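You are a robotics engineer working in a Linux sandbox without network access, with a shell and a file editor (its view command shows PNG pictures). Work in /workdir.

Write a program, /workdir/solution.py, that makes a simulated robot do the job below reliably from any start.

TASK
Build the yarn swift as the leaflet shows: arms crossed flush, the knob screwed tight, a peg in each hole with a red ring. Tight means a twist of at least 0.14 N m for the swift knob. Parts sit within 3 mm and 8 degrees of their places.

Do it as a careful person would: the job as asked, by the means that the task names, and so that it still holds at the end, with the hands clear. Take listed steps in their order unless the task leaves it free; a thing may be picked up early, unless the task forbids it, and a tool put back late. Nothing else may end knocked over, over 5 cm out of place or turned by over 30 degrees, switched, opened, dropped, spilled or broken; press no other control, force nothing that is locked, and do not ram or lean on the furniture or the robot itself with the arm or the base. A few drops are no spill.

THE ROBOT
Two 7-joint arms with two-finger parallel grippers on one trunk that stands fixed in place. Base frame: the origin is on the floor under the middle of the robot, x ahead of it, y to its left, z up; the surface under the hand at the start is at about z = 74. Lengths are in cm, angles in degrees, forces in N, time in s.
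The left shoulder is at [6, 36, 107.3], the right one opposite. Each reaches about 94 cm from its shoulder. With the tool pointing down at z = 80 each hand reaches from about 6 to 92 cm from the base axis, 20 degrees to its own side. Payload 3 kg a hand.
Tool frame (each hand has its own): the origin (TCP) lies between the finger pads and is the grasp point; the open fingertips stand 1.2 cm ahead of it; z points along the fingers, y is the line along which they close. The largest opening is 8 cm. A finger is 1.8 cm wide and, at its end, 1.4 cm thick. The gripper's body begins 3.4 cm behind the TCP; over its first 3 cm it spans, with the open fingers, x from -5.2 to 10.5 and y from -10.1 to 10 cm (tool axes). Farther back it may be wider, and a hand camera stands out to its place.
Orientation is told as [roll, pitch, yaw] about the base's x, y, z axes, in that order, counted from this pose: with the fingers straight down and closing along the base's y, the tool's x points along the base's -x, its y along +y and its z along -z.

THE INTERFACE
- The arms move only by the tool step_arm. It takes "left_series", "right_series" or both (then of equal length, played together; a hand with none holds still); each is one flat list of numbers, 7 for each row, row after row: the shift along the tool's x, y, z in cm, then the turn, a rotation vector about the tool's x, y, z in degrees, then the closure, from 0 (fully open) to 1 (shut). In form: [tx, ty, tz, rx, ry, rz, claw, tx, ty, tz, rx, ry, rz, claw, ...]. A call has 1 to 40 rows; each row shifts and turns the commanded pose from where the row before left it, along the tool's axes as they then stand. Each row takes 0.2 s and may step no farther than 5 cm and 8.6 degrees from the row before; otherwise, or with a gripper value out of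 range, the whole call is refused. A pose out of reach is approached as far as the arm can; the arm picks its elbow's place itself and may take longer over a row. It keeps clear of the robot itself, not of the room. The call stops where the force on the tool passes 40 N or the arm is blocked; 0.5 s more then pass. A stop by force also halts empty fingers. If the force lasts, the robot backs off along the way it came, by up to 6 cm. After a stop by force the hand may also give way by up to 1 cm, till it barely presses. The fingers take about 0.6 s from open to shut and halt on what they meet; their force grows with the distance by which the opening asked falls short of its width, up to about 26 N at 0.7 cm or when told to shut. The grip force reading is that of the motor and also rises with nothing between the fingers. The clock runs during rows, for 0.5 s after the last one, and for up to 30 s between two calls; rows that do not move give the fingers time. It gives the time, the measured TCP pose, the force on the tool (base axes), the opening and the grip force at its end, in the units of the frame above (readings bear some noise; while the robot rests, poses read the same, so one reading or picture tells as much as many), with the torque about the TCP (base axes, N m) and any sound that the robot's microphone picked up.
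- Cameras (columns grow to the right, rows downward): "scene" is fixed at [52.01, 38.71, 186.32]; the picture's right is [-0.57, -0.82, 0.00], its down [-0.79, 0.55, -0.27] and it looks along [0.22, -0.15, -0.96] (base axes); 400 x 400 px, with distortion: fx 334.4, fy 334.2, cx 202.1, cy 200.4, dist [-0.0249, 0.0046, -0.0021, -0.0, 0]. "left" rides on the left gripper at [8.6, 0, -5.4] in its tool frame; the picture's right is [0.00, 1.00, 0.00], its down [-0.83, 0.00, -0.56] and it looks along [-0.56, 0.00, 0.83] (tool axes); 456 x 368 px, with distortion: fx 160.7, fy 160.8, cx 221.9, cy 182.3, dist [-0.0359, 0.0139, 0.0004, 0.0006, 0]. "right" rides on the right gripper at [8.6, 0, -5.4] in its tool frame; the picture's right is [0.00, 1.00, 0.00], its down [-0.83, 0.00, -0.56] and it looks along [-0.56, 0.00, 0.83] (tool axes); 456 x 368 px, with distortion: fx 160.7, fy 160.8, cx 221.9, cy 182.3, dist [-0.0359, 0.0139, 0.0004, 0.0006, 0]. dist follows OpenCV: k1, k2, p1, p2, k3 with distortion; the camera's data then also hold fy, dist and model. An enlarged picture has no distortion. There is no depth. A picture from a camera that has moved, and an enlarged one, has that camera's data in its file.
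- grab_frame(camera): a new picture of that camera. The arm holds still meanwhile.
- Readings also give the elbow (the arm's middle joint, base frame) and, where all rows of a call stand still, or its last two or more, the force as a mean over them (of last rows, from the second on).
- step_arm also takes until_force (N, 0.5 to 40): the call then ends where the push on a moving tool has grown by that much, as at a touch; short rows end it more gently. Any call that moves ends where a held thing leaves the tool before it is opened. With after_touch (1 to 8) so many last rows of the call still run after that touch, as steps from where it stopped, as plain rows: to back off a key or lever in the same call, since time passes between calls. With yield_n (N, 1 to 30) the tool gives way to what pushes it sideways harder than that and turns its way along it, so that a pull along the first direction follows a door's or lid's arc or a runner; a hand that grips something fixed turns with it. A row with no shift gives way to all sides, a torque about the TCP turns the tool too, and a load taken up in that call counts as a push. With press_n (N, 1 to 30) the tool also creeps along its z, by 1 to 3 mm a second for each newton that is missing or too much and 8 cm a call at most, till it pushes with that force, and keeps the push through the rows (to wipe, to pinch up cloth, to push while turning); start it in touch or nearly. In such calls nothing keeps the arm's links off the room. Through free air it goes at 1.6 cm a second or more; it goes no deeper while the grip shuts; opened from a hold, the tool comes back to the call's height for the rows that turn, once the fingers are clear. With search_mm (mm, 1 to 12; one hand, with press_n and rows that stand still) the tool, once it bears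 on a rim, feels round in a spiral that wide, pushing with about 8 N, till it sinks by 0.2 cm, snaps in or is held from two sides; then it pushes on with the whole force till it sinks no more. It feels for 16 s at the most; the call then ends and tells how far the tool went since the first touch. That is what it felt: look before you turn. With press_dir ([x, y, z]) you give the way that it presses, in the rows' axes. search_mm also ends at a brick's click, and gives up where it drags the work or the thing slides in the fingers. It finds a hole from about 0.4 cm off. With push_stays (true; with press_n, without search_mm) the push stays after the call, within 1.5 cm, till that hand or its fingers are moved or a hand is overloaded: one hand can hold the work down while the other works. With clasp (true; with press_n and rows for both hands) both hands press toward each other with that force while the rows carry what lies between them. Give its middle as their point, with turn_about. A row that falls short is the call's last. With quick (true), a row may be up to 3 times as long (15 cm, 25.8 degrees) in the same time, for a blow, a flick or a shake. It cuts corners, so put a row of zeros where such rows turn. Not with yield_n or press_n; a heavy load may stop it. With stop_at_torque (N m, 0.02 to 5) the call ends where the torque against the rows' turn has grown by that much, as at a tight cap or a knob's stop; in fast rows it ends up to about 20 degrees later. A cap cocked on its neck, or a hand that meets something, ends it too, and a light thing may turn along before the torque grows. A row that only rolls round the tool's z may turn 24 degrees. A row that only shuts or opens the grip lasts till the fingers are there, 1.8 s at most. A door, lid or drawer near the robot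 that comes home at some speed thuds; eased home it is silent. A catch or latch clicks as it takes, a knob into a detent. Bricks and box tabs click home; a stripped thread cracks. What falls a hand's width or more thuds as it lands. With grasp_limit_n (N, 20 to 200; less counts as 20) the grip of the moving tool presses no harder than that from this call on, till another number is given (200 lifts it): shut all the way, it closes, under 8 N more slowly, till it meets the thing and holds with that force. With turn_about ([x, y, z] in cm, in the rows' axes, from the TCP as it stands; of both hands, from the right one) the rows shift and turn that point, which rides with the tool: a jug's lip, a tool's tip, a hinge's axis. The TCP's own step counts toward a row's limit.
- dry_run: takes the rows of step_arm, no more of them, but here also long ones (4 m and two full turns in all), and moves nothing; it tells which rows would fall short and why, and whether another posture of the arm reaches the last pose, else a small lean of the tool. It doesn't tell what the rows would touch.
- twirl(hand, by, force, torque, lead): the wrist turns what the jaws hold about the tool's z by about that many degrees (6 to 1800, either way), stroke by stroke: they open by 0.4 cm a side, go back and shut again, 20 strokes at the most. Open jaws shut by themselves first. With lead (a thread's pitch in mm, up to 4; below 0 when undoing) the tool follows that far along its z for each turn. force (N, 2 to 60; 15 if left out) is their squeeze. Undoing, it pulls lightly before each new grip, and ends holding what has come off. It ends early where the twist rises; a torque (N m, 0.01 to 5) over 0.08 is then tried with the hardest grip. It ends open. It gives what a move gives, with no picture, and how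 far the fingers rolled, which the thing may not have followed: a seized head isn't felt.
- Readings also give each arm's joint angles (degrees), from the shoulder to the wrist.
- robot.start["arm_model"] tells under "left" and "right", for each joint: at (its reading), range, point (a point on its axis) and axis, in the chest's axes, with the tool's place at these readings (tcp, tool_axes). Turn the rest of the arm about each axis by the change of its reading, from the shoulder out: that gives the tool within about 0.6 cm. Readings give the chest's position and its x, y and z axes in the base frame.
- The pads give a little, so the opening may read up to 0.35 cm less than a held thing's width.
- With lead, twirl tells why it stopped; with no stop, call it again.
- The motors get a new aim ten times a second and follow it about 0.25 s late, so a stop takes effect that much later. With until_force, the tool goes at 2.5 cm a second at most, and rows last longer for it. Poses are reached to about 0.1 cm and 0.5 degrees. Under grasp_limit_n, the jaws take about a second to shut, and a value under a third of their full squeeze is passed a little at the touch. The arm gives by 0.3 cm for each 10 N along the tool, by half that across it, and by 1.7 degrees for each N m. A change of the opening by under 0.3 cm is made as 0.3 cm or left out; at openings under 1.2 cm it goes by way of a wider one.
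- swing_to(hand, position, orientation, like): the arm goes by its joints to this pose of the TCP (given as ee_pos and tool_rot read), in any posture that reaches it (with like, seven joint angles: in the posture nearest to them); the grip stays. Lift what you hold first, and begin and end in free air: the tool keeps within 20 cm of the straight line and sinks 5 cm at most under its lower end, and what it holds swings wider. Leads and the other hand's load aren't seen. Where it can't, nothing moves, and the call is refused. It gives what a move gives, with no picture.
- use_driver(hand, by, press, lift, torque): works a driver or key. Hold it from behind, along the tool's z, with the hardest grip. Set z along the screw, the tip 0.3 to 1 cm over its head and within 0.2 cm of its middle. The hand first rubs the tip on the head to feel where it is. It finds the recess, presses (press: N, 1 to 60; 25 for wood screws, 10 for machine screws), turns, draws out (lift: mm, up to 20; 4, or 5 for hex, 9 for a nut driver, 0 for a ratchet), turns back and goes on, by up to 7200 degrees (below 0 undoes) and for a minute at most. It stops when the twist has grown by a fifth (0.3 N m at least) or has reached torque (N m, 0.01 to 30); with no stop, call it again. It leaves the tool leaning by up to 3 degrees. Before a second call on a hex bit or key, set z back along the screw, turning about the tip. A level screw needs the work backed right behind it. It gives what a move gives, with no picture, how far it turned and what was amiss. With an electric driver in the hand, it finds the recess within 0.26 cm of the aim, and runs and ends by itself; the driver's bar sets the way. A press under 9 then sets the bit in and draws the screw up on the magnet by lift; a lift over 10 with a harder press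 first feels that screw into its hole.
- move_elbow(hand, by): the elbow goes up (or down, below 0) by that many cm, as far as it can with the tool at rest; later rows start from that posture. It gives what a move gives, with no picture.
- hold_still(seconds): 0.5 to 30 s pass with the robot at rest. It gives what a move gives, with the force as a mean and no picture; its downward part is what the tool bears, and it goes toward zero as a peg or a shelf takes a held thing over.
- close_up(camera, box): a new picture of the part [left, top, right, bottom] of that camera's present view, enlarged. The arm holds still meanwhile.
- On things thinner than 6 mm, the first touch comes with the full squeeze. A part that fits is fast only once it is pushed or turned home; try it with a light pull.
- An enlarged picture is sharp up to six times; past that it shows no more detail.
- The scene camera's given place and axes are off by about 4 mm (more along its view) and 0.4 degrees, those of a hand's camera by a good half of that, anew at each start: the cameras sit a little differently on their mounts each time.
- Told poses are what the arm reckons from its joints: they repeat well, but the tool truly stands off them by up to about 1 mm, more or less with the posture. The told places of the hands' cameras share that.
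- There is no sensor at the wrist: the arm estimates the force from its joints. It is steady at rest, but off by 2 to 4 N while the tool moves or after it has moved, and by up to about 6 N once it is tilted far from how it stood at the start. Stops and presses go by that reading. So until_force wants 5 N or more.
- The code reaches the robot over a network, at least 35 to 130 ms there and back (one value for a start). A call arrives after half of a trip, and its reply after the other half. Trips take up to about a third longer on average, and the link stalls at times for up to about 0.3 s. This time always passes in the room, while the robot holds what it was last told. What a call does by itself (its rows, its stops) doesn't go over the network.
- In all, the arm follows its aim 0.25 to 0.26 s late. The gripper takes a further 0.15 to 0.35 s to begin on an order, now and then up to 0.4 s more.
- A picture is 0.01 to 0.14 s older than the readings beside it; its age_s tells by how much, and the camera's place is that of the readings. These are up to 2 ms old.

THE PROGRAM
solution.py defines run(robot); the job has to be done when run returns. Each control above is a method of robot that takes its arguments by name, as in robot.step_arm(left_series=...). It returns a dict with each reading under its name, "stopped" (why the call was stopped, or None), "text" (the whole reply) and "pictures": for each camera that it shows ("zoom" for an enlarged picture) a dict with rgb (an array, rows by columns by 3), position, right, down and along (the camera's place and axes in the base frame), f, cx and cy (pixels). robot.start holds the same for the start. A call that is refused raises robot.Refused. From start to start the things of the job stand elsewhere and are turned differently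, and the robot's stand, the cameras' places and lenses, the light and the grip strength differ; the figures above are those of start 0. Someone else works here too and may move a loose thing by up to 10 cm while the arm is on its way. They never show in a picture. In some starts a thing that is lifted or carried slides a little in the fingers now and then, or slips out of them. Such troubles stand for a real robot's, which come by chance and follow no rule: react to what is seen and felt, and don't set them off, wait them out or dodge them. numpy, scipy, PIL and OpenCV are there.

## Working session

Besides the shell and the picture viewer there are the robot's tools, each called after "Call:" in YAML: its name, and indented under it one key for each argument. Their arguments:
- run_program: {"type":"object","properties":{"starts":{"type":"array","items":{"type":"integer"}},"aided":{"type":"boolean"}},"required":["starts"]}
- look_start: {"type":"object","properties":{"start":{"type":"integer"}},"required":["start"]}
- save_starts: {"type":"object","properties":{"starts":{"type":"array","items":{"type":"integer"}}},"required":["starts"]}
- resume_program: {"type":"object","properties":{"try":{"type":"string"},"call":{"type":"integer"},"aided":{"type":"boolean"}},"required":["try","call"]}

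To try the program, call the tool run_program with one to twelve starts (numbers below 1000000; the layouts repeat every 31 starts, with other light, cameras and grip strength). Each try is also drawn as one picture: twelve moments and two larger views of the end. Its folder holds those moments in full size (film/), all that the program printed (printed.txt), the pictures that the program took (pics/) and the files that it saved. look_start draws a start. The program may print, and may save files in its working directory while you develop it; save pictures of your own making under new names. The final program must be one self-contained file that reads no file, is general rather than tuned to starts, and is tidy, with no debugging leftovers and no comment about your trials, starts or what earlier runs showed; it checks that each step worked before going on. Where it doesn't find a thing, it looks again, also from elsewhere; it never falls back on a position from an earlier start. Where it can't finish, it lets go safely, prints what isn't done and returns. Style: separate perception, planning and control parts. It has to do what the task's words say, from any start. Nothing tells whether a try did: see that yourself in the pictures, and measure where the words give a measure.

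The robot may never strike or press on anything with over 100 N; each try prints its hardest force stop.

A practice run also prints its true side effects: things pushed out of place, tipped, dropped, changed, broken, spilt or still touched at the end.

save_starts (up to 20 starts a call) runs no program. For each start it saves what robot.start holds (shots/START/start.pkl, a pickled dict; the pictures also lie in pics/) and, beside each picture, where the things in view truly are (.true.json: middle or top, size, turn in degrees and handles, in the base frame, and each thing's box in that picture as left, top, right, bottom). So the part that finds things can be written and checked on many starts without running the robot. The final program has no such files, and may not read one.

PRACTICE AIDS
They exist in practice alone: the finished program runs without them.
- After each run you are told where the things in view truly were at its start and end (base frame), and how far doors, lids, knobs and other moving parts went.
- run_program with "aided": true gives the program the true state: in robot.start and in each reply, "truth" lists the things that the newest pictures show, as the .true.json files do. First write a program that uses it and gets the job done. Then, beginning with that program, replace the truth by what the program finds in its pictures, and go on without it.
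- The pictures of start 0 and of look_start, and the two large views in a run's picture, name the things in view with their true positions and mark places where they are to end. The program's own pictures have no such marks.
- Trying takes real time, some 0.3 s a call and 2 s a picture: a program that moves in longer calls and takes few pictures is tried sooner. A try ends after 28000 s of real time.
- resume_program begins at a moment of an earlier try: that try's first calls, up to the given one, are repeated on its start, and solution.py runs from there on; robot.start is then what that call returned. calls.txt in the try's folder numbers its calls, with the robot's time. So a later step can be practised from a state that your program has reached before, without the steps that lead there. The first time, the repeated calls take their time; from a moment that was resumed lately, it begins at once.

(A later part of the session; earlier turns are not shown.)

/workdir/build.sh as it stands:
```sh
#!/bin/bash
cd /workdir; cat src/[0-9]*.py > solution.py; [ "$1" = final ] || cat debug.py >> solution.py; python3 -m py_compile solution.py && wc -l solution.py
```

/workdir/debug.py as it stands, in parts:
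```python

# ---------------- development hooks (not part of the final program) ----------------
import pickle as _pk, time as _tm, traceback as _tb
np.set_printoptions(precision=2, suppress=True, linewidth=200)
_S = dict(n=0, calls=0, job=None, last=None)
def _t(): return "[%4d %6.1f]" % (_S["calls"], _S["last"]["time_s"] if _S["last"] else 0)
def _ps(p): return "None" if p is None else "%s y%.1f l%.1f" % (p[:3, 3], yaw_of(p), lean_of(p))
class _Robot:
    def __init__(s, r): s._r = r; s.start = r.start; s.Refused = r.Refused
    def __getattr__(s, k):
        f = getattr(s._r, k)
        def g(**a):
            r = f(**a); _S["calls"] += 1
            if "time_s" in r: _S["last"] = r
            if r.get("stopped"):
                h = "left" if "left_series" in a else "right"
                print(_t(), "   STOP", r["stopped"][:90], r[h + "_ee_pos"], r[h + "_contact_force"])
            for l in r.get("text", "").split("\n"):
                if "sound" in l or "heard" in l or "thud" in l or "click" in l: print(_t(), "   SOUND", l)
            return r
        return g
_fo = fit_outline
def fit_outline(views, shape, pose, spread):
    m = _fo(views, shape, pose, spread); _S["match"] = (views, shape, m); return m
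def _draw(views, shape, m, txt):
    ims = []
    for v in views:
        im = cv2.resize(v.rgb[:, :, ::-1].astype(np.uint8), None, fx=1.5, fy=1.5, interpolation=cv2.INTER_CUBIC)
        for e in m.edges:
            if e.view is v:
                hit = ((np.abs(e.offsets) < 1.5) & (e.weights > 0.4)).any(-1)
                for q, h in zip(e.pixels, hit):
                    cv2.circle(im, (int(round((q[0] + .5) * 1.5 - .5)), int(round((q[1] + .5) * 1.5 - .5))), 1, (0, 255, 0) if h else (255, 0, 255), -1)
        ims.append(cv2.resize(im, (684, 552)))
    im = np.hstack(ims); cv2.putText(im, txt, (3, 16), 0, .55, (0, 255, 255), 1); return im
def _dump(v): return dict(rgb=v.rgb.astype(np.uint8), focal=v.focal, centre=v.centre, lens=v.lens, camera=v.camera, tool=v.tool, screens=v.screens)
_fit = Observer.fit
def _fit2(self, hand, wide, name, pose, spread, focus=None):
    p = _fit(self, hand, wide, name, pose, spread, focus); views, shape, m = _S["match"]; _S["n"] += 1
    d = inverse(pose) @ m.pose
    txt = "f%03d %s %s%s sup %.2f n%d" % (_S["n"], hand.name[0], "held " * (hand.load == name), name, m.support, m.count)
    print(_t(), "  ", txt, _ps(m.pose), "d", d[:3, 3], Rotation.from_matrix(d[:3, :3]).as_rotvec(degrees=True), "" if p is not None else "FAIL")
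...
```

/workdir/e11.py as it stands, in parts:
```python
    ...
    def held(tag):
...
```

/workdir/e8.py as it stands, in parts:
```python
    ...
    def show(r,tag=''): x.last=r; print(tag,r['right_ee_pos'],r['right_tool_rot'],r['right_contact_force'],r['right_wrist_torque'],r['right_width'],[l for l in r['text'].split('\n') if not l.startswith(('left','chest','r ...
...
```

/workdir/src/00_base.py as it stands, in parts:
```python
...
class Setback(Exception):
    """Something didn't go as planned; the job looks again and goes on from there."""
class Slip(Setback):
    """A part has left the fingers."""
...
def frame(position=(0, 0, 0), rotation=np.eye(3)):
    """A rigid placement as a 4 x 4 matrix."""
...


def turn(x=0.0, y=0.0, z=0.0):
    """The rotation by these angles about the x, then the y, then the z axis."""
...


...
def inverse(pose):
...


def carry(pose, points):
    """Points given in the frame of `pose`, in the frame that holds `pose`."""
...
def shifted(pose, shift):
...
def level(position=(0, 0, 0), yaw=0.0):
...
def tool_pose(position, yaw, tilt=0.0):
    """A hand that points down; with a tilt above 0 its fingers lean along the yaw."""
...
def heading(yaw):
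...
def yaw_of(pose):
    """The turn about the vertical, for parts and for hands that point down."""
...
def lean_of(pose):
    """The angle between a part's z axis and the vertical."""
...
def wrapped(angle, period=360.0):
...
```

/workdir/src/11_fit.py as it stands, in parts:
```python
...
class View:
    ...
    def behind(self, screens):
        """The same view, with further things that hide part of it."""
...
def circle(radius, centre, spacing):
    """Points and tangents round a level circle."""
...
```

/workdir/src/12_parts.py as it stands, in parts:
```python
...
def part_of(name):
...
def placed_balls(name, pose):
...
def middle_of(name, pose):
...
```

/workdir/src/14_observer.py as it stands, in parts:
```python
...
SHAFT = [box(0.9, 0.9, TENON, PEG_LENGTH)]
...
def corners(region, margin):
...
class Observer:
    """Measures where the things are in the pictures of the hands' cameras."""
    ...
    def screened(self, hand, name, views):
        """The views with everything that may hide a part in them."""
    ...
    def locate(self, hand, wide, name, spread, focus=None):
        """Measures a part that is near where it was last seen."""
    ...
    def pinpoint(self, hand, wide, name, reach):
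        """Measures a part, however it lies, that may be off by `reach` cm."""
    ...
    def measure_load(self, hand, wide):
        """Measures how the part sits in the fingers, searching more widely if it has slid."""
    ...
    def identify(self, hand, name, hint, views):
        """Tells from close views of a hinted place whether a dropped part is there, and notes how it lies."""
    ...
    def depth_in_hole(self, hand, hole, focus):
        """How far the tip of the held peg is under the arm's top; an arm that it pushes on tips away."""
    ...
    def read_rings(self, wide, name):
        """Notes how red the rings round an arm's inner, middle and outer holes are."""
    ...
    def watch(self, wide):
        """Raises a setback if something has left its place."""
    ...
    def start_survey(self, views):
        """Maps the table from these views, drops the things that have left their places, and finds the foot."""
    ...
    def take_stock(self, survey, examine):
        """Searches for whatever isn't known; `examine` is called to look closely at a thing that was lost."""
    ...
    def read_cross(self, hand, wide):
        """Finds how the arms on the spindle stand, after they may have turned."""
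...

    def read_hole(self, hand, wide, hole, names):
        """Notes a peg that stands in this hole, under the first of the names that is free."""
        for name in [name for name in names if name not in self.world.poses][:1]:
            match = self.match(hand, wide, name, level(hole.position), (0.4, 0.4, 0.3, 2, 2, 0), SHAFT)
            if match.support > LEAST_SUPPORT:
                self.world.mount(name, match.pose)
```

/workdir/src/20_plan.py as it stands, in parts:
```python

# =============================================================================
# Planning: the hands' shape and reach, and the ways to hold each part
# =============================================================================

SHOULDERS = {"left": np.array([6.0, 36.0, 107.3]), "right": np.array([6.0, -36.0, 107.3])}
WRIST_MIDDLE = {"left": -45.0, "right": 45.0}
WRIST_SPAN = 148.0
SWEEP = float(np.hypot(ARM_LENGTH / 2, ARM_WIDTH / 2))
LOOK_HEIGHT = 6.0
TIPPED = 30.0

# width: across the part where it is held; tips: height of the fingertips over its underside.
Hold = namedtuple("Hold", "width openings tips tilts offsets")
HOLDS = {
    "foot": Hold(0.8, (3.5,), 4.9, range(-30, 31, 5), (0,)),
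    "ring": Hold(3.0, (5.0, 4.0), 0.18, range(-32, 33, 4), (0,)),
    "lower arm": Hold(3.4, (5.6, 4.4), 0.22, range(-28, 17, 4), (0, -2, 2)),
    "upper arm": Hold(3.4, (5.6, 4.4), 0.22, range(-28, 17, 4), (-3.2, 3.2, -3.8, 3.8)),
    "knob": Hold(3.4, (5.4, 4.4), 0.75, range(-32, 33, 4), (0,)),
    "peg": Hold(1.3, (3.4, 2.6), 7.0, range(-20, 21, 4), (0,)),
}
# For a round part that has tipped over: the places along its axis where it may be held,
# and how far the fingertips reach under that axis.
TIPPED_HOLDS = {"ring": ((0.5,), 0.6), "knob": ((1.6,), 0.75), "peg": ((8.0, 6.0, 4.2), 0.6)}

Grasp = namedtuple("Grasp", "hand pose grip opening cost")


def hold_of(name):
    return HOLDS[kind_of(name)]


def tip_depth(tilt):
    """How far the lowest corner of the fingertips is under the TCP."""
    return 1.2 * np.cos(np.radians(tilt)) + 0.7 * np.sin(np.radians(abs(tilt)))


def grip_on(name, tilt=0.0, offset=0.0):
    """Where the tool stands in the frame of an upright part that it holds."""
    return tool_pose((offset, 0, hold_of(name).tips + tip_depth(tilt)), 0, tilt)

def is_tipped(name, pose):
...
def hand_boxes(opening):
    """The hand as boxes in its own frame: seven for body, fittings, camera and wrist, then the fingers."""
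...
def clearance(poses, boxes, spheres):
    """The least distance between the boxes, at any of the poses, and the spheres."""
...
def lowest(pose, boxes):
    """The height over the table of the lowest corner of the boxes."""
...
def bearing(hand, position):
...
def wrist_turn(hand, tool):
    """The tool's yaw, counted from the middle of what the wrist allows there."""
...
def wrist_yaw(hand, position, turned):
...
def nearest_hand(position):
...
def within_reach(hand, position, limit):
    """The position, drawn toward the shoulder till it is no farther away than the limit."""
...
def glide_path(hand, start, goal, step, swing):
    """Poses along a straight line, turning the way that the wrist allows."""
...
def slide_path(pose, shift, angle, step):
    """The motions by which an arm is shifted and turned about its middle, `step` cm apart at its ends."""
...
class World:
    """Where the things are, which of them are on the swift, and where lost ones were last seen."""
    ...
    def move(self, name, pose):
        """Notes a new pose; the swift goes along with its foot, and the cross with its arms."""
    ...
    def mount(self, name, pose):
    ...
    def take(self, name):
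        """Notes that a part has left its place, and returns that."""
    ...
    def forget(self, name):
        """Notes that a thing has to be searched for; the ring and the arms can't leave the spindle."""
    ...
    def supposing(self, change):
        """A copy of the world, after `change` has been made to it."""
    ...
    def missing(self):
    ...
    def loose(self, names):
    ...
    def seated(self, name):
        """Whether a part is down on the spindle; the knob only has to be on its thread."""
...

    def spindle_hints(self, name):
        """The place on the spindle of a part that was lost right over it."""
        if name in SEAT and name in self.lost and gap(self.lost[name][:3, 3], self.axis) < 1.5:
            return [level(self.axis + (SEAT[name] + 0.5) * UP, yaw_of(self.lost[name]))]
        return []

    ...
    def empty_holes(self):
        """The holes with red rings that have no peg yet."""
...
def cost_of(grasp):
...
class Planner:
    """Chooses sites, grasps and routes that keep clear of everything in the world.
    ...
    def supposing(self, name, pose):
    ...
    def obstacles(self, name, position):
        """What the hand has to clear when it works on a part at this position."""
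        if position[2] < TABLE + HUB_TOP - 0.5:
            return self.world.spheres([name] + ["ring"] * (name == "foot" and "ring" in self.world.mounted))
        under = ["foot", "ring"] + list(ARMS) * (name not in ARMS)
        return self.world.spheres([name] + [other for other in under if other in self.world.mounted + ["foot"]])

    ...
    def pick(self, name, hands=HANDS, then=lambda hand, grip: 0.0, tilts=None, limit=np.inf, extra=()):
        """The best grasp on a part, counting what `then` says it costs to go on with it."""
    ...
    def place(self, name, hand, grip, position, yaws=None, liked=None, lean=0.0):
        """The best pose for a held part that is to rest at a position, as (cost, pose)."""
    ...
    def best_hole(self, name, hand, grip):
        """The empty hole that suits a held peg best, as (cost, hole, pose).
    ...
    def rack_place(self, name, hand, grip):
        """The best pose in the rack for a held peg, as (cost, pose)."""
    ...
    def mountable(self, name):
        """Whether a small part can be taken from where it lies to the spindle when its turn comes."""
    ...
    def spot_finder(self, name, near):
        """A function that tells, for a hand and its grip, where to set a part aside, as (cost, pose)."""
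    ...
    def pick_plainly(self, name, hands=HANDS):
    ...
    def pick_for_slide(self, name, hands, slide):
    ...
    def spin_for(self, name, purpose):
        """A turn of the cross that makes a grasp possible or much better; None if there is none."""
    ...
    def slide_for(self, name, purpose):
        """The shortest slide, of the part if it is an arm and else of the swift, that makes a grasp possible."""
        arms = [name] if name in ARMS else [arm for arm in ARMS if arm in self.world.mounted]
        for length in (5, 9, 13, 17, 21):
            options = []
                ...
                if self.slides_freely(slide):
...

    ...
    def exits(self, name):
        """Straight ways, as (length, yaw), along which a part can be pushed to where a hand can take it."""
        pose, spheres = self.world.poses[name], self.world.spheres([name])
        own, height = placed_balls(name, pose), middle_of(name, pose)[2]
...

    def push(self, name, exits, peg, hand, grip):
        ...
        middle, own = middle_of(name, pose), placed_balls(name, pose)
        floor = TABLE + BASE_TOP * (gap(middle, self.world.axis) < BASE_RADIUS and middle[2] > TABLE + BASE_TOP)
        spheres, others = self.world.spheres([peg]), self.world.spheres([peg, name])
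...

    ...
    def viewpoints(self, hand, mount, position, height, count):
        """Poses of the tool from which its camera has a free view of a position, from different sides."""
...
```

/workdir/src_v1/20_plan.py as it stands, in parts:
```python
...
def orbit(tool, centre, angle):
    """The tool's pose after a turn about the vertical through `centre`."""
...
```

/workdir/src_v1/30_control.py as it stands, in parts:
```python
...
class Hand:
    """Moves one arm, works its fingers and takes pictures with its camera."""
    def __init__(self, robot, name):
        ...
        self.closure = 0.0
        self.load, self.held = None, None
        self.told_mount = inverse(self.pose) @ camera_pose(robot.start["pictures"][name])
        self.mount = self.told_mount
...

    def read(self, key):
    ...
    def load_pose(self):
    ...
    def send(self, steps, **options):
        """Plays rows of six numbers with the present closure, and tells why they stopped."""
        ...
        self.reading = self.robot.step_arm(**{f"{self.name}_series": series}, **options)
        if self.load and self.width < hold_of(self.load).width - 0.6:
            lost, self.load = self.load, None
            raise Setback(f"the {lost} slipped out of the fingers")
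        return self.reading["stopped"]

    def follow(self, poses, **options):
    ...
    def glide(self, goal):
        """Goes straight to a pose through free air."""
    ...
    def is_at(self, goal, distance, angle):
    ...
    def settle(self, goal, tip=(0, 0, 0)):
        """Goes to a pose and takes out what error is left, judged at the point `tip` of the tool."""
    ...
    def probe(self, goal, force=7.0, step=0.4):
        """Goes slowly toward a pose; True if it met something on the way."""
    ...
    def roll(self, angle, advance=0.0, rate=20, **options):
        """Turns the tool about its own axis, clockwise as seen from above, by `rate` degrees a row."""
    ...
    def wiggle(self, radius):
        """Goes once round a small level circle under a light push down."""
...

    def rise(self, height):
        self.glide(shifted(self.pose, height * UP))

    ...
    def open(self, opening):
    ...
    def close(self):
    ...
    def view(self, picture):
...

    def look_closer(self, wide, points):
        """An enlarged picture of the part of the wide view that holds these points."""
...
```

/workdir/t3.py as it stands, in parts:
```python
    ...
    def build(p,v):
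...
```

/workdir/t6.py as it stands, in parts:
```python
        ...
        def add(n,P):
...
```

```bash
cd /workdir && python3 - <<'EOF'
def sub(path, old, new, count=1):
    s=open(path).read(); assert old in s, (path, old[:60]); open(path,'w').write(s.replace(old,new,count))
p='src/20_plan.py'
sub(p,'''self.world.spheres([name] + ["ring"] * (name == "foot" and "ring" in self.world.mounted))''','self.world.spheres([name])')
sub(p,'''    def spindle_hints(self''','''    def on_base(self, name):
        middle = middle_of(name, self.poses[name])
        return gap(middle, self.axis) < BASE_RADIUS and middle[2] > TABLE + BASE_TOP

    def spindle_hints(self''')
sub(p,'''TABLE + BASE_TOP * (gap(middle, self.world.axis) < BASE_RADIUS and middle[2] > TABLE + BASE_TOP)''','TABLE + BASE_TOP * self.world.on_base(name)')
sub(p,'''[name] if name in ARMS else [arm for arm in ARMS if arm in self.world.mounted]
''','''[name] if name in ARMS else [arm for arm in ARMS if arm in self.world.mounted and not self.world.on_base(name)]
''')
p='src/30_control.py'
sub(p,'''        if self.load and self.width < hold_of(self.load).width - 0.6:
            lost, self.load = self.load, None
            raise Setback(f"the {lost} slipped out of the fingers")
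        return self.reading["stopped"]
''','''        stopped = self.reading["stopped"]
        if self.load and (self.width < hold_of(self.load).width - 0.6 or "left the tool" in (stopped or "")):
            slip, self.load = Slip(self.load, self.load_pose), None
            raise slip
        return stopped
''')
sub(p,'''    def rise(self, height):''','''    def weave(self, drop, sway, swings):
        """Sinks by `drop` cm while it swings to and fro by the vector `sway`; True if it met something."""
        start, shares = self.pose, np.arange(1, 8 * swings + 1) / (8 * swings)
        return bool(self.follow([shifted(start, np.sin(2 * np.pi * swings * share) * sway - share * drop * UP)
                                 for share in shares], until_force=7))

    def rise(self, height):''')
sub(p,'''    def look_closer(self''','''    def look_past_load(self):
        return self.look().behind([(self.load_pose, part_of(self.load).boxes)] if self.load else [])

    def look_closer(self''') if 0 else None
sub(p,'''        self.load, self.held = None, None
''','''        self.load, self.held, self.origin = None, None, None
''')
open('src/40_job.py','w').write('''

# =============================================================================
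# Control: the job, step by step
# =============================================================================

PARKING = {"left": tool_pose((45, 48, 105), 0), "right": tool_pose((45, -48, 105), 0)}
SURVEY_STOPS = (("left", 54), ("right", -2), ("right", -28), ("left", 26))
SURVEY_ROUNDS = ((62, 103, 0, 8), (56, 98, 35, 20), (66, 101, -35, 0))  # x, z, yaw, tilt
# The wrist's turn, and where the tool stands from the thing that it shows to its camera: ahead, left, up.
CALIBRATION_STOPS = ((110, -3, 7, 20), (55, 3, -7, 24), (0, -2, 0, 15), (-55, -3, -7, 20), (-110, 3, 7, 24),
                     (-40, 2, 0, 15))
# Where a peg is tried, from where a hole of the rack seems to be: along and across the camera's view.
PECKS = ((0, 0), (0.2, 0), (-0.2, 0), (0, 0.18), (0, -0.18), (0.4, 0), (-0.4, 0),
         (0.25, 0.18), (-0.25, -0.18), (0.25, -0.18), (-0.25, 0.18))
PITCH, STROKE = 0.15, 284
TIGHT, TIGHTENING_PUSH = 0.18, 6
PATIENCE = 14


class Job:
    """Builds the swift; after any setback it looks round again and takes up the step that is due."""

    def __init__(self, robot):
        self.robot = robot
        self.hands = {name: Hand(robot, name) for name in HANDS}
        self.world = World()
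        self.planner = Planner(self.world)
        self.observer = Observer(self.world)
        self.tight = False
        self.in_doubt = True

    def run(self):
        record, stalls, done = 0, 0, False
        while not done and stalls < PATIENCE:
            done = self.attempt(self.advance)
            progress = len(self.world.mounted) + self.tight
            record, stalls = max(record, progress), 0 if progress > record else stalls + 1
        for hand in self.hands.values():
            if hand.closure == 1 and not self.attempt(lambda: self.put_back(hand) or True):
                self.attempt(lambda: self.let_go(hand))
            self.attempt(lambda: self.park(hand))
        undone = [f"the {name} isn't mounted" for name in SEAT if name not in self.world.mounted]
        undone += ["the knob isn't tight"] * (not self.tight)
        undone += [f"{name} isn't in a red hole" for name in PEGS if name not in self.world.mounted]
        print("Not done: " + "; ".join(undone) if undone else "The swift is built.")

    def attempt(self, action):
        try:
            return action()
        except (Setback, self.robot.Refused) as setback:
            print("setback:", setback)
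            if isinstance(setback, Slip):
                self.world.lost[setback.name] = setback.pose
            self.in_doubt = True
            return False

    def advance(self):
        """Does the step that is due; True once the swift is seen to be complete."""
        world = self.world
        if self.in_doubt:
            for hand in self.hands.values():
                self.put_back(hand)
            self.look_around()
            self.in_doubt = False
        if "foot" not in world.poses or "rack" not in world.poses:
            raise Setback("the foot and the rack have to be found first")
        to_spot = (Planner.pick_for_spot, self.set_aside)
        tipped = [name for name, pose in world.poses.items() if is_tipped(name, pose)]
        due = [name for name in SEAT if name not in world.mounted]
        if tipped:
            self.handle(tipped[0], [(Planner.pick_for_rack, self.rack_peg)] * (tipped[0] in PEGS) + [to_spot])
        elif "lower arm" in due and self.make_room():
            pass
        elif due:
            self.handle(due[0], [(Planner.pick_for_seat, self.thread_on), to_spot])
        elif not self.tight:
            self.screw_down()
        elif world.empty_holes():
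            pegs = sorted(world.loose(PEGS), key=lambda name: cost_of(self.planner.pick(name)))
            self.handle((pegs + world.missing())[0], [(Planner.pick_for_hole, self.plant)])
        else:
            self.inspect()
            return self.tight and not world.empty_holes()
        return False

    def handle(self, name, ways):
        """Deals with a part in the first of the ways that is open, or else makes way to it.

        Each way is a pair: the planner's method that finds a grasp, and what is then done with the load.
        """
        if name not in self.world.poses:
            raise Setback(f"the {name} hasn't been found")
        for purpose, deliver in ways:
            slide = self.planner.spin_for(name, purpose)
            if slide:
                return self.slide(slide)
            if purpose(self.planner, name):
                return deliver(self.fetch(name, purpose))
        slide = self.planner.slide_for(name, Planner.pick_plainly if deliver == self.set_aside else purpose)
        return self.slide(slide) if slide else self.rake_out(name)

    def make_room(self):
        """Deals with one thing that isn't well placed for building; False if all are."""
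        world, planner = self.world, self.planner
        site = world.axis if world.mounted else planner.site()
        if site is None:
            self.handle(min(world.loose(ARMS) or ARMS, key=lambda name: gap(world.poses.get(name, np.eye(4))[:3, 3], world.axis)),
                        [(Planner.pick_for_spot, self.set_aside)])
            return True
        small = world.loose(("ring", "knob"))
        if gap(site, world.axis) > 1:
            small = [name for name in small if gap(world.poses[name][:3, 3], site) < 11.5]
            if not small:
                self.handle("foot", [(Planner.pick_for_site, lambda hand: self.set_down(hand, site))])
                return True
        else:
            small = [name for name in small if not planner.mountable(name)]
        for name in small[:1]:
            self.handle(name, [(Planner.pick_for_spot, self.set_aside)])
        return bool(small)

    # ---- getting about ----

    def travel(self, hand, goal):
        load = hand.load and (hand.load, hand.held)
        route = self.planner.route(hand.name, hand.pose, goal, hand.width, load)
        if route is None:
            raise Setback(f"the {hand.name} hand has no clear way")
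        for pose in route:
            if not hand.is_at(pose, 0.3, 1):
                hand.glide(pose)

    def park(self, hand):
        if not hand.is_at(PARKING[hand.name], 2, 10):
            self.travel(hand, PARKING[hand.name])

    def ready(self, name):
        """The hand of this name, with the other one out of its way and its camera calibrated."""
        hand = self.hands[name]
        for other in self.hands.values():
            if other is not hand:
                self.park(other)
        if not hand.calibrated and ("foot" in self.world.poses or "rack" in self.world.poses):
            self.calibrate(hand)
        return hand

    # ---- looking ----

    def look(self, hand):
        wide = hand.look()
        self.observer.watch(wide)
        return wide

    def survey_rounds(self):
        """Sets of views: first round the places where things were lost, then of the whole table."""
        for name, pose in list(self.world.lost.items()):
            if name in self.world.lost and name != "foot":
                position = np.r_[middle_of(name, pose)[:2], TABLE]
                yield [wide for _, wide in self.views_of(position, 21, 3)]
        for x, z, yaw, tilt in SURVEY_ROUNDS:
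            views = []
            for hand in self.hands.values() if self.world.poses else ():
                self.park(hand)
            for name, y in SURVEY_STOPS:
                self.travel(self.hands[name], tool_pose((x, y, z), yaw, tilt))
                views.append(self.hands[name].look())
            yield views

    def look_around(self):
        """Surveys the table, again from elsewhere while anything is missing."""
        world, inspected = self.world, False
        for views in filter(None, self.survey_rounds()):
            survey = self.observer.start_survey(views)
            if "lower arm" in world.mounted and "foot" in world.poses and not inspected:
                self.inspect()
                inspected = True
            self.observer.take_stock(survey, self.examine)
            if not world.missing():
                return
        print("not found:", ", ".join(world.missing()))

    def views_of(self, position, height, count):
        """Takes the nearest hand round a position, and yields it with its view at each stop."""
        hand = self.ready(nearest_hand(position))
        for pose in self.planner.viewpoints(hand.name, hand.mount, position, height, count):
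            self.travel(hand, pose)
            yield hand, hand.look()

    def examine(self, name, hint):
        """Looks closely at a place where a lost part may be."""
        size = 17 if name in ARMS else 7.5 if name in PEGS else 3.5
        region, views = carry(hint, corners(box(size, min(size, 3.5), 0, 2.5), 0)), []
        for hand, wide in self.views_of(hint[:3, 3], 16 if name in ARMS else 11, 3):
            views.append(hand.look_closer(wide, region))
        if views:
            self.observer.identify(hand, name, hint, views)

    def calibrate(self, hand):
        """Shows the hand's camera the foot or the rack from several sides."""
        poses = self.world.poses
        name = min((name for name in ("foot", "rack") if name in poses),
                   key=lambda name: gap(poses[name][:3, 3], SHOULDERS[hand.name]))
        centre, spheres, pairs = poses[name][:3, 3], self.world.spheres(), []
        for turned, ahead, left, up in CALIBRATION_STOPS:
            yaw = wrist_yaw(hand.name, centre, turned)
            position = within_reach(hand.name, carry(level(centre, yaw), (ahead, left, up)), 72)
            pose = tool_pose(position, wrist_yaw(hand.name, position, turned))
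            while clearance([pose], hand_boxes(8), spheres) < 3:
                pose = shifted(pose, 2 * UP)
            self.travel(hand, pose)
            wide = self.look(hand)
            pairs.append([wide, hand.look_closer(wide, placed_balls(name, poses[name])[:, :3])])
        self.observer.calibrate(hand, name, pairs)

    def inspect(self, name=None):
        """Looks at the swift, to see how the cross stands, whether the knob is down and where pegs are."""
        world, observer = self.world, self.observer
        hand = self.ready(name or nearest_hand(world.axis))
        toward = bearing(hand.name, world.axis)
        self.travel(hand, tool_pose(within_reach(hand.name, world.axis - 5 * heading(toward) + 28 * UP, 72), toward))
        wide = hand.look()
        observer.read_cross(hand, wide)
        if not self.tight:
            return
        planted = [name for name in PEGS if name in world.mounted]
        for name in planted:
            world.forget(name)
        names = planted + [name for name in PEGS if name not in planted]
        for hole in world.empty_holes():
            observer.read_hole(hand, wide, hole, names)
        for hole in world.empty_holes():
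            if any(name in world.lost for name in planted):
                for hand, wide in self.views_of(hole.position, 14, 1):
                    observer.read_hole(hand, wide, hole, names)
        if any(name in world.lost for name in planted) and not self.in_doubt:
            raise Setback("a peg has left its hole")

    # ---- taking and leaving ----

    def reach_for(self, name, purpose):
        """Brings open fingers round a part, by the grasp that `purpose` plans."""
        def planned(hands):
            grasp = purpose(self.planner, name, hands)
            if grasp is None:
                raise Setback(f"no hand can take the {name}")
            return grasp, shifted(grasp.pose @ grasp.grip, LOOK_HEIGHT * UP)

        hand = self.ready(planned(HANDS)[0].hand)
        grasp, above = planned([hand.name])
        for _ in range(3):
            hand.open(grasp.opening)
            self.travel(hand, above)
            wide = self.look(hand)
            self.observer.pinpoint(hand, wide, name, 1.2)
            if name in ARMS:
                self.observer.read_rings(wide, name)
            grasp, above = planned([hand.name])
            if hand.is_at(above, 2, 20):
                break
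        hand.open(grasp.opening)
        self.travel(hand, above)
        hand.settle(above)
        goal, before = grasp.pose @ grasp.grip, middle_of(name, self.world.poses[name])
        if hand.probe(goal, step=0.5) and hand.pose[2, 3] > goal[2, 3] + 0.25:
            self.world.forget(name)
            raise Setback(f"the fingers met something on the way to the {name}")
        pose = self.observer.pinpoint(hand, hand.look(), name, 0.4)
        hand.settle(shifted(goal, (middle_of(name, pose) - before) * [1, 1, 0]))
        return hand, grasp

    def clasp(self, hand, name):
        hand.close()
        if abs(hand.width - hold_of(name).width + 0.05) > 0.35:
            self.world.forget(name)
            raise Setback(f"the fingers didn't close on the {name}")

    def fetch(self, name, purpose):
        """Picks a part up, and returns the hand that holds it."""
        hand, grasp = self.reach_for(name, purpose)
        self.clasp(hand, name)
        hand.load, hand.origin = name, self.world.take(name)
        offset = carry(inverse(hand.pose), hand.origin[:3, 3]) * [1, 0, 1]
        hand.held = frame(offset, grasp.grip[:3, :3].T)
        hand.follow(glide_path(hand.name, hand.pose, shifted(hand.pose, 2.5 * UP), 0.7, 3))
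        return hand

    def release(self, hand, pose):
        """Lets go of the load at the pose where it stands, and rises to look at it."""
        name = hand.load
        self.world.move(name, pose)
        hand.open(hold_of(name).openings[-1])
        hand.rise(LOOK_HEIGHT)
        return hand.look()

    def set_down(self, hand, position):
        _, pose = self.planner.place(hand.load, hand.name, hand.grip, position)
        self.lay_at(hand, pose)

    def set_aside(self, hand):
        """Puts the load on a free spot, as nearly upright as the hand can."""
        _, pose = self.planner.spot_finder(hand.load, hand.origin[:3, 3])(hand.name, hand.grip)
        self.lay_at(hand, pose)

    def lay_at(self, hand, pose):
        name = hand.load
        if pose is None:
            raise Setback(f"there is no place for the {name}")
        self.travel(hand, shifted(pose, 3 * UP) @ hand.grip)
        self.observer.measure_load(hand, self.look(hand))
        hand.settle(shifted(pose, 1.0 * UP) @ hand.grip)
        if hand.probe(pose @ hand.grip, step=0.3) and hand.load_pose[2, 3] > pose[2, 3] + 0.7:
            raise Setback(f"something lies under the {name}")
        wide = self.release(hand, pose)
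        if lean_of(pose) < 1:
            self.observer.pinpoint(hand, wide, name, 0.6)
        else:
            self.world.forget(name)
            self.in_doubt = True

    def put_back(self, hand):
        """Frees a hand: a peg goes back in the rack, anything else on the table."""
        name = hand.load
        if name in PEGS and self.planner.rack_place(name, hand.name, hand.grip)[1] is not None:
            self.rack_peg(hand)
        elif name == "foot":
            self.set_down(hand, hand.origin[:3, 3])
        elif name:
            self.set_aside(hand)
        elif hand.closure == 1:
            hand.open(min(hand.width + 1.5, 8))

    def let_go(self, hand):
        """Lowers the load till it rests on something, and opens the fingers."""
        if hand.load:
            hand.probe(shifted(hand.pose, -lowest(hand.load_pose, part_of(hand.load).boxes) * UP))
            self.world.lost[hand.load] = hand.load_pose
        hand.open(min(hand.width + 1.5, 8))

    # ---- making way ----

    def slide(self, slide):
        """Takes an arm by its side and slides it, without lifting it."""
        name, world = slide.arm, self.world
        hand, _ = self.reach_for(name, lambda planner, name, hands: planner.pick_for_slide(name, hands, slide))
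        self.clasp(hand, name)
        start = hand.pose
        hand.follow([motion @ start for motion in slide_path(world.poses[name], slide.shift, slide.angle, 1.2)],
                    until_force=14)
        world.slide(name, hand.pose @ inverse(start))
        wide = self.release_slid(hand, name)
        self.observer.pinpoint(hand, wide, name, 0.8)

    def release_slid(self, hand, name):
        hand.open(hold_of(name).openings[-1])
        hand.rise(LOOK_HEIGHT)
        return hand.look()

    def rake_out(self, name):
        """Pushes a small part that no hand can take, with a peg, to where one can."""
        world, planner = self.world, self.planner
        exits = planner.exits(name) if name not in ARMS + ("foot",) else []
        purpose = functools.partial(Planner.pick_for_rake, name=name, exits=exits)
        pegs = [peg for peg in PEGS if peg in world.poses and peg != name and not is_tipped(peg, world.poses[peg])]
        costs = {peg: cost_of(purpose(planner, peg, HANDS)) + 5 * (peg in world.mounted) for peg in pegs if exits}
        if min(costs.values(), default=np.inf) == np.inf:
            raise Setback(f"no hand can get at the {name}")
        hand = self.fetch(min(costs, key=costs.get), purpose)
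        for _ in range(8):
            later = planner.supposing(hand.load, hand.origin)
            if later.pick_plainly(name) or not self.push(hand, name, later.exits(name)):
                break
        self.put_back(hand)

    def push(self, hand, name, exits):
        """Gives a part one short push with the held peg; False if there is no way to."""
        push = self.planner.push(name, exits, hand.load, hand.name, hand.grip)
        if push.start is None:
            return False
        before = middle_of(name, self.world.poses[name])
        self.travel(hand, shifted(push.start, 4 * UP) @ hand.grip)
        wide = self.look(hand)
        self.observer.measure_load(hand, wide)
        pose = self.observer.pinpoint(hand, wide, name, 1.2)
        start = shifted(push.start, (middle_of(name, pose) - before) * [1, 1, 0])
        hand.settle(shifted(start, 3 * UP) @ hand.grip)
        if not hand.probe(start @ hand.grip):
            hand.probe(shifted(start, push.shift) @ hand.grip, step=0.3)
            self.world.move(name, shifted(pose, 0.85 * push.shift))
            hand.glide(shifted(hand.pose, -0.1 * push.shift))
        hand.rise(4)
        self.observer.pinpoint(hand, hand.look(), name, 2.0)
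        return True

    # ---- the spindle ----

    def thread_on(self, hand):
        """Lowers the held part over the spindle into its seat."""
        name, world = hand.load, self.world
        _, seat = self.planner.seat(name, hand.name, hand.grip)
        if seat is None:
            raise Setback(f"the {name} can't be brought to the spindle")
        yaw, tip = yaw_of(seat), (SPINDLE_TOP - SEAT[name]) * UP
        for attempt in range(4):
            aside = 5 * heading(yaw + 90) * (name in ARMS)
            if (aside @ heading(bearing(hand.name, world.axis))) > 0:
                aside = -aside
            self.travel(hand, shifted(level(world.axis + SEAT[name] * UP, yaw), tip + 2.5 * UP + aside) @ hand.grip)
            wide = self.look(hand)
            self.observer.measure_load(hand, wide)
            self.observer.locate(hand, wide, "foot", (0.8, 0.8, 0.2, 0, 0, 0))
            if name == "upper arm":
                lower = self.observer.locate(hand, wide, "lower arm", (0.2, 0.2, 0.2, 1, 1, 4))
                yaw += wrapped(yaw_of(lower) + 90 - yaw, 180)
            seat = level(world.axis + SEAT[name] * UP, yaw)
            hand.glide(shifted(seat, tip + 1.2 * UP) @ hand.grip)
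            hand.settle(shifted(seat, tip + 0.3 * UP) @ hand.grip, hand.held[:3, 3])
            if self.start_thread(hand, seat) if name == "knob" else self.lower_onto(hand, seat, 0.1 * attempt):
                return
            hand.glide(shifted(seat, tip + 1.5 * UP) @ hand.grip)
        raise Setback(f"the {name} doesn't go on the spindle")

    def lower_onto(self, hand, seat, search):
        """Slides the held part down the spindle and leaves it; False if it doesn't get there."""
        name, world = hand.load, self.world
        entered = shifted(seat, (SPINDLE_TOP - SEAT[name] - 0.6) * UP) @ hand.grip
        if hand.probe(entered, step=0.15):
            hand.wiggle(0.12 + search)
            if hand.pose[2, 3] > entered[2, 3] + 0.2:
                return False
        goal = shifted(seat, 0.05 * UP) @ hand.grip
        for _ in range(4):
            if not hand.probe(goal, step=0.25) or hand.pose[2, 3] < goal[2, 3] + 0.25:
                break
            hand.wiggle(0.12)
        else:
            return False
        pose = self.observer.locate(hand, self.release(hand, seat), name, (0.3, 0.3, 0.6, 2, 2, 3 * (name in ARMS)))
        if not world.seated(name):
            raise Setback(f"the {name} isn't down in its seat")
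        world.mount(name, pose)
        return True

    def start_thread(self, hand, seat):
        """Sets the knob on the spindle and gives it its first turn."""
        top = self.world.axis[2] + SPINDLE_TOP
        hand.probe(shifted(seat, (top - 0.3 - seat[2, 3]) * UP) @ hand.grip, force=5, step=0.1)
        tool, centre = hand.pose, hand.load_pose[:3, 3]
        angles = np.arange(8, wrist_turn(hand.name, tool) + WRIST_SPAN - 8, 8)
        hand.follow([orbit(centre, -angle) @ tool for angle in angles], press_n=4)
        self.world.mount("knob", level(hand.load_pose[:3, 3]))
        hand.open(hold_of("knob").openings[0])
        return True

    def screw_down(self):
        """Runs the knob down the thread stroke by stroke, and tightens it."""
        world = self.world
        name = min(HANDS, key=lambda name: gap(self.hands[name].pose[:3, 3], world.axis)
                   + 100 * (gap(world.axis, SHOULDERS[name]) > 79))
        hand, site, last, idle, twists = self.ready(name), world.axis, np.inf, [], []
        for _ in range(14):
            idle += self.regrip_knob(hand)
            height = world.poses["knob"][2, 3] - TABLE - SEAT["knob"]
            if gap(hand.pose[:3, 3], site) > 0.4:
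                hand.glide(shifted(hand.pose, (site - hand.pose[:3, 3]) * [1, 1, 0]))
            if 0.12 < height < last - 0.04:
                hand.roll(STROKE, PITCH * STROKE / 360)
            elif self.tighten(hand, np.mean(idle), twists):
                break
            last = height
        else:
            raise Setback("the knob doesn't get tight")
        hand.rise(LOOK_HEIGHT)
        if self.observer.knob_gap(hand, hand.look()) > 0.3:
            raise Setback("the knob is stiff, but not down")
        self.tight = True
        self.inspect(hand.name)

    def regrip_knob(self, hand):
        """Takes the knob with the wrist wound back; returns what the wrist's torque read with no load."""
        world, grip = self.world, shifted(grip_on("knob"), 0.15 * UP)
        yaw = wrist_yaw(hand.name, world.axis, STROKE / 2)
        hand.open(hold_of("knob").openings[0])
        if gap(hand.pose[:3, 3], world.axis) > 1 or hand.pose[2, 3] > world.poses["knob"][2, 3] + 3:
            self.travel(hand, level(world.poses["knob"][:3, 3] + LOOK_HEIGHT * UP, yaw - 120) @ grip)
            knob = self.observer.locate(hand, hand.look(), "knob", (1, 1, 0.6, 0, 0, 0))
            hand.settle(level(knob[:3, 3] + 3 * UP, yaw - 120) @ grip)
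            hand.probe(level(knob[:3, 3], yaw - 120) @ grip)
        back, readings = wrist_turn(hand.name, hand.pose) - STROKE / 2, []
        for _ in range(4):
            hand.roll(back / 4)
            readings.append(hand.twist)
        knob = self.observer.locate(hand, hand.look(), "knob", (0.5, 0.5, 0.4, 0, 0, 0))
        world.move("foot", level((*knob[:2, 3], TABLE)))
        world.move("knob", knob)
        hand.settle(level(knob[:3, 3], yaw) @ grip)
        self.clasp(hand, "knob")
        return readings

    @staticmethod
    def tighten(hand, idle, twists):
        """Gives the knob one slow stroke, pushing so that the foot grips the table; True once it is tight.

        A single reading of the torque is too rough, so the twist counts as a mean over many steps.
        """
        def tight():
            return len(twists) >= 16 and np.mean(twists[-16:]) - idle > TIGHT

        push = dict(press_n=TIGHTENING_PUSH, push_stays=True)
        hand.send([np.zeros(6)] * 4, **push)
        for _ in range(STROKE // 8):
            if not tight():
                hand.roll(8, rate=4, **push)
                twists.append(hand.twist)
        hand.glide(shifted(hand.pose, 0.15 * UP))
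        hand.open(hold_of("knob").openings[0])
        return tight()

    # ---- the pegs ----

    def plant(self, hand):
        """Stands the held peg in a hole with a red ring.

        The cross tips under the least push, so the peg only goes deep once it is seen to have entered.
        """
        name, world = hand.load, self.world
        _, hole, seat = self.planner.best_hole(name, hand.name, hand.grip)
        if seat is None:
            raise Setback("no empty hole is in reach")
        focus = [np.add(box(1.7, 1.7, 0.5, ARM_HEIGHT), (hole.offset, 0, 0))]
        self.travel(hand, shifted(seat, (TENON + 3) * UP) @ hand.grip)
        for attempt in range(5):
            for hover in (0.6, 0.15):
                wide = self.look(hand)
                self.observer.measure_load(hand, wide)
                arm = self.observer.locate(hand, wide, hole.arm, (0.5, 0.5, 0.2, 1, 1, 3), focus)
                seat = frame(world.hole(hole.arm, hole.offset).position, seat[:3, :3])
                hand.settle(shifted(seat, (TENON + hover) * UP) @ hand.grip, hand.held[:3, 3])
            hand.weave(0.65, (0.1 + 0.03 * attempt) * arm[:3, 0], 3)
            if self.observer.depth_in_hole(hand, hole, focus) > 0.35:
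                hand.probe(shifted(seat, 0.05 * UP) @ hand.grip, step=0.15)
                return world.mount(name, self.leave_peg(hand, seat))
            hand.probe(shifted(seat, (TENON + 1) * UP) @ hand.grip, step=0.08)
        raise Setback("the peg doesn't go into its hole")

    def rack_peg(self, hand):
        """Stands the held peg in the rack, feeling for the hole where it misses it."""
        name, world = hand.load, self.world
        _, seat = self.planner.rack_place(name, hand.name, hand.grip)
        if seat is None:
            raise Setback("the peg can't be brought to the rack")
        hole = carry(inverse(world.poses["rack"]), seat[:3, 3])
        self.travel(hand, shifted(seat, (TENON + 2.5) * UP) @ hand.grip)
        wide = hand.look()
        self.observer.measure_load(hand, wide)
        rack = self.observer.locate(hand, wide, "rack", (0.5, 0.5, 0.1, 0, 0, 1))
        for ahead, aside in PECKS:
            seat = frame(carry(rack, hole), seat[:3, :3])
            aim = seat @ frame((ahead, aside, 0))
            hand.settle(shifted(aim, (TENON + 0.4) * UP) @ hand.grip, hand.held[:3, 3])
            if not hand.probe(shifted(aim, 0.6 * UP) @ hand.grip, force=6, step=0.15):
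                hand.probe(shifted(aim, 0.05 * UP) @ hand.grip, step=0.2)
                return self.leave_peg(hand, seat)
            hand.rise(0.8)
        raise Setback("the peg doesn't go into the rack")

    def leave_peg(self, hand, seat):
        """Lets go of a peg in a hole, and returns how it is seen to stand."""
        name = hand.load
        pose = self.observer.locate(hand, self.release(hand, seat), name, (0.5, 0.5, 0.8, 3, 3, 0), SHAFT)
        if pose[2, 3] > seat[2, 3] + 0.3:
            raise Setback("the peg isn't down in its hole")
        return pose


def run(robot):
    Job(robot).run()
''')
sub('src/14_observer.py','''    def read_hole(self''','''    def knob_gap(self, hand, wide):
        """How far the knob stands over its seat, judged against the upper arm in the same view."""
        knob = self.locate(hand, wide, "knob", (0.5, 0.5, 0.4, 0, 0, 0))
        return knob[2, 3] - TABLE - SEAT["knob"]

    def read_hole(self''')

open('debug.py','w').write('''

# ---------------- development hooks (not part of the final program) ----------------
import pickle as _pk, time as _tm, traceback as _tb, builtins as _bi, zlib as _zl, base64 as _b64
np.set_printoptions(precision=2, suppress=True, linewidth=200)
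_S = dict(n=0, calls=0, last=None, robot=None, job=None); _KEEP = False; _STATE = None; _HOOK = None
def _t(): return "[%4d %6.1f]" % (_S["calls"], _S["last"]["time_s"] if _S["last"] else 0)
def _log(*a):
    with open("log.txt", "a") as f: _bi.print(_t(), *a, file=f)
def print(*a):
    _log("##", *a); _bi.print(_S["calls"], *a)
def _ps(p): return "None" if p is None else "%s y%.1f l%.1f" % (p[:3, 3], yaw_of(p), lean_of(p))
class _Robot:
    def __init__(s, r): s._r = r; s.start = r.start; s.Refused = r.Refused
    def __getattr__(s, k):
        f = getattr(s._r, k)
        def g(**a):
            r = f(**a); _S["calls"] += 1
            if "time_s" in r: _S["last"] = r
            if r.get("truth"): _S["truth"] = r["truth"]
            if r.get("stopped"):
                h = "left" if "left_series" in a else "right"
                _log("   STOP", r["stopped"][:70], r[h + "_ee_pos"], r[h + "_contact_force"])
            for l in r.get("text", "").split("\\n"):
                if "heard" in l: _log("   SOUND", l)
            return r
        return g
def _truth(*keys):
    return " ".join("%s%s y%s t%s" % (t["name"][:9], t["centre"], t.get("yaw"), t.get("tilt")) for t in _S.get("truth", []) if any(k in t["name"] for k in keys))
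def _draw(m, txt):
    ims = []
    for e in m.edges[:3]:
        im = cv2.resize(e.view.rgb[:, :, ::-1].astype(np.uint8), (684, 552), interpolation=cv2.INTER_CUBIC); k = 684 / e.view.size[0]
        hit = ((np.abs(e.offsets) < 1.5) & (e.weights > 0.4)).any(-1)
        for q, h in zip(e.pixels, hit):
            cv2.circle(im, (int(round((q[0] + .5) * k - .5)), int(round((q[1] + .5) * k - .5))), 1, (0, 255, 0) if h else (255, 0, 255), -1)
        ims.append(im)
    im = np.hstack(ims) if ims else np.zeros((50, 300, 3), np.uint8); cv2.putText(im, txt, (3, 16), 0, .55, (0, 255, 255), 1); return im
def _dump(v): return dict(rgb=v.rgb.astype(np.uint8), focal=v.focal, centre=v.centre, lens=v.lens, camera=v.camera, tool=v.tool, screens=v.screens)
_match = Observer.match
def _match2(self, hand, wide, name, pose, spread, focus=None):
    m = _match(self, hand, wide, name, pose, spread, focus); _S["n"] += 1; d = inverse(pose) @ m.pose
    txt = "f%03d %s %s%s sup %.2f n%d" % (_S["n"], hand.name[0], "held " * (hand.load == name), name, m.support, m.count)
    _log("  ", txt, _ps(m.pose), "d", d[:3, 3], Rotation.from_matrix(d[:3, :3]).as_rotvec(degrees=True))
    cv2.imwrite("f%03d.jpg" % _S["n"], _draw(m, txt), [1, 80])
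    if 0.3 < m.support < 0.72 or _KEEP: _pk.dump(dict(views=[_dump(e.view) for e in m.edges], name=name, pose=pose, spread=spread, result=m.pose), open("f%03d.pkl" % _S["n"], "wb"))
    return m
Observer.match = _match2
_id = Observer.identify
def _id2(self, hand, name, hint, views):
    _S["n"] += 1; _pk.dump(dict(views=[_dump(v) for v in views], world=self.world.__dict__, name=name, hint=hint, truth=_S.get("truth")), open("i%03d.pkl" % _S["n"], "wb"))
    r = _id(self, hand, name, hint, views); p = self.world.poses.get(name, hint)
    m = fit_outline(self.screened(hand, name, views), part_of(name).shape, p, (1e-3, 0, 0, 0, 0, 0))
    _log("   i%03d identify" % _S["n"], name, r, "hint", _ps(hint), "->", _ps(p), "mid", middle_of(name, p), "sup %.2f" % m.support, _truth(name.split()[0] if name not in ARMS else name.split()[0]))
    cv2.imwrite("i%03d.jpg" % _S["n"], _draw(m, "i%03d %s %s %.2f" % (_S["n"], name, r, m.support)), [1, 80]); return r
Observer.identify = _id2
_ss = Observer.start_survey
def _ss2(self, views):
    _S["n"] += 1; _log("survey s%03d" % _S["n"])
    cv2.imwrite("s%03d.jpg" % _S["n"], np.hstack([v.rgb[:, :, ::-1] for v in views]).astype(np.uint8))
    _pk.dump(dict(views=[_dump(v) for v in views], world=self.world.__dict__, truth=_S.get("truth")), open("s%03d.pkl" % _S["n"], "wb"))
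    return _ss(self, views)
Observer.start_survey = _ss2
_fm = fit_mount
def fit_mount(tools, sightings, mount, height):
    r = _fm(tools, sightings, mount, height); d = inverse(mount) @ r[0]
    _pk.dump((tools, sightings, mount), open("cal%d.pkl" % _S["calls"], "wb"))
    _log("   mount", d[:3, 3], Rotation.from_matrix(d[:3, :3]).as_rotvec(degrees=True), "point", r[1], "miss %.2f" % r[2], len(tools)); return r
def _save(job):
    st = dict(world=job.world.__dict__, tight=job.tight, in_doubt=job.in_doubt, calls=_S["calls"], n=_S["n"],
              hands={n: {k: v for k, v in h.__dict__.items() if k not in ("robot", "reading")} for n, h in job.hands.items()})
    open("state%d.z" % _S["calls"], "wb").write(_zl.compress(_pk.dumps(st)))
def _wrap(cls, name, show=None):
    if not hasattr(cls, name): return
    f = getattr(cls, name)
    def g(s, *a, **k):
        if cls is Job:
            if name in ("advance", "plant", "thread_on", "rack_peg", "set_aside"): _save(s)
            _log(name, *[x.name + ":" + str(x.load) if isinstance(x, Hand) else x for x in a if isinstance(x, (Hand, str, Slide, float))])
        t0 = _tm.time(); r = f(s, *a, **k)
        if show: _log("   ->", name, show(s, r, *a))
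        if cls is Planner and _tm.time() - t0 > 3: _log("   slow", name, "%.0f s" % (_tm.time() - t0))
        return r
    setattr(cls, name, g)
for _n in ("advance", "handle", "set_down", "set_aside", "put_back", "thread_on", "start_thread", "screw_down", "plant", "rack_peg", "inspect", "look_around", "calibrate", "rake_out", "push", "slide", "examine"): _wrap(Job, _n)
for _n in ("spin_for", "slide_for", "exits", "site"): _wrap(Planner, _n)
_wrap(Job, "lower_onto", lambda s, r, *a: str(r))
_wrap(Job, "reach_for", lambda s, r, *a: "%s open %.1f cost %.1f tool %s %s" % (r[0].name, r[1].opening, r[1].cost, r[0].read("ee_pos"), r[0].read("tool_rot")))
_wrap(Observer, "take_stock", lambda s, r, *a: "missing %s " % s.world.missing() + " ".join("%s %s" % (n, p[:3, 3].round(1)) for n, p in s.world.poses.items()))
_wrap(Observer, "depth_in_hole", lambda s, r, *a: "%.2f" % r)
_wrap(Observer, "knob_gap", lambda s, r, *a: "%.2f" % r)
_wrap(Observer, "read_rings", lambda s, r, *a: str(s.world.redness[a[1]]))
_wrap(Hand, "wiggle", lambda s, r, *a: str(s.read("ee_pos")))
_wrap(Hand, "close", lambda s, r: "width %.2f" % s.width)
_ti = Job.tighten
def _ti2(hand, idle, twists):
    n = len(twists); r = _ti(hand, idle, twists); _log("   twists", r, "idle %.2f" % idle, np.array(twists[n:]) - idle); return r
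Job.tighten = staticmethod(_ti2)
def _job(robot):
    robot = _Robot(robot)
    if _STATE:
        pics = {h: robot._r.grab_frame(camera=h)["pictures"][h] for h in HANDS}
        robot.start = dict(robot._r.hold_still(seconds=0.5), pictures=pics)
    job = Job(robot)
    if _STATE:
        st = _pk.loads(_zl.decompress(_b64.b64decode(_STATE)))
        job.world.__dict__.update(st["world"]); job.tight, job.in_doubt = st["tight"], st["in_doubt"]; _S["calls"], _S["n"] = st["calls"] + 3, st["n"]
        for n, h in job.hands.items(): h.__dict__.update(st["hands"][n])
    _S["job"] = job
    return job
def run(robot):
    try:
        job = _job(robot)
        if not (_HOOK and _HOOK(job)): job.run()
    except Exception:
        _log(_tb.format_exc()); _bi.print(_tb.format_exc()[-900:])
    _log("end")
''')
open('build.sh','w').write('''#!/bin/bash
# usage: build.sh [final] | build.sh [STATEFILE|-] [HOOKFILE]
cd /workdir; cat src/[0-9]*.py > solution.py
if [ "$1" != final ]; then
  cat debug.py >> solution.py
  [ -f "$1" ] && echo "_STATE = \\"$(base64 -w0 $1)\\"" >> solution.py
  [ -f "$2" ] && cat $2 >> solution.py
fi
python3 -m py_compile solution.py && wc -l solution.py
''')
EOF
cat t6.py; ./build.sh; python3 -m pyflakes solution.py 2>/dev/null | head
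```

```text
from dev import *
import re
def sets():
    out={}
    for d in glob.glob('runs/01[234]_start*'): out[int(d.split('start')[1])%31]=d
    return [out[k] for k in sorted(out)]
def survey_views(d): return [loadview(d+'/s%d'%i,'left' if i<2 else 'right') for i in range(4)]
def truth(d):
    T={}
    for t in pickle.load(open(d+'/truth.pkl','rb')):
        n={'swift foot':'foot','bearing ring':'ring','lower swift arm':'lower arm','upper swift arm':'upper arm','swift knob':'knob','skein peg':'peg'}.get(t['name'],t['name'])
        T.setdefault(n,[]).append(t)
    return T
if __name__=='__main__':
  rows={}
  for d in sets():
    T=truth(d)
    for v in survey_views(d):
        L=np.log(cv2.GaussianBlur(v.rgb,(0,0),0.7)+6); ch=np.dstack([L[...,0]-L[...,1],L[...,2]-L[...,1],L[...,1]])
        G=np.stack(np.meshgrid(np.arange(60,88),v.eye[1]+np.arange(-25,25),[74.]),-1).reshape(-1,3)
        tb=np.median(v.sample(ch,v.project(G)),0); rows.setdefault('table',[]).append(tb)
        def add(n,P):
            P=np.array(P,float)[None]
            if v.sees(P)[0] and abs(P[0,1]-v.eye[1])<25: rows.setdefault(n,[]).append(v.sample(ch,v.project(P))[0]-tb)
        c=T['foot'][0]['centre']; add('foot',[c[0]-5,c[1],76])
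        c=T['ring'][0]['centre']; add('ring',[c[0],c[1]+.95,75])
        c=T['knob'][0]['centre']; add('knob',[c[0],c[1],76.2])
        for n in ARMS:
            t=T[n][0]; c=np.array(t['centre'])+UP
            add(n,c+4.5*heading(t['yaw']))
            for r,k in zip(HOLE_RADII,'brg'):
                for s in (-1,1):
                    P=c+s*r*heading(t['yaw'])+.85*heading(t['yaw']+90)
                    if P[0]<72: add('mark '+k,P)
        for t in T['peg']: c=t['centre']; add('peg',[c[0],c[1],81])
        for t in T.get('leaflet',[]): c=t['centre']; add('leaf',[c[0]-8.5,c[1]+3,76])
  for n,r in rows.items(): r=np.array(r); print(n,len(r),*[np.percentile(r[:,i],[0,5,50,95,100]).round(2) for i in range(3)])
2465 solution.py
```

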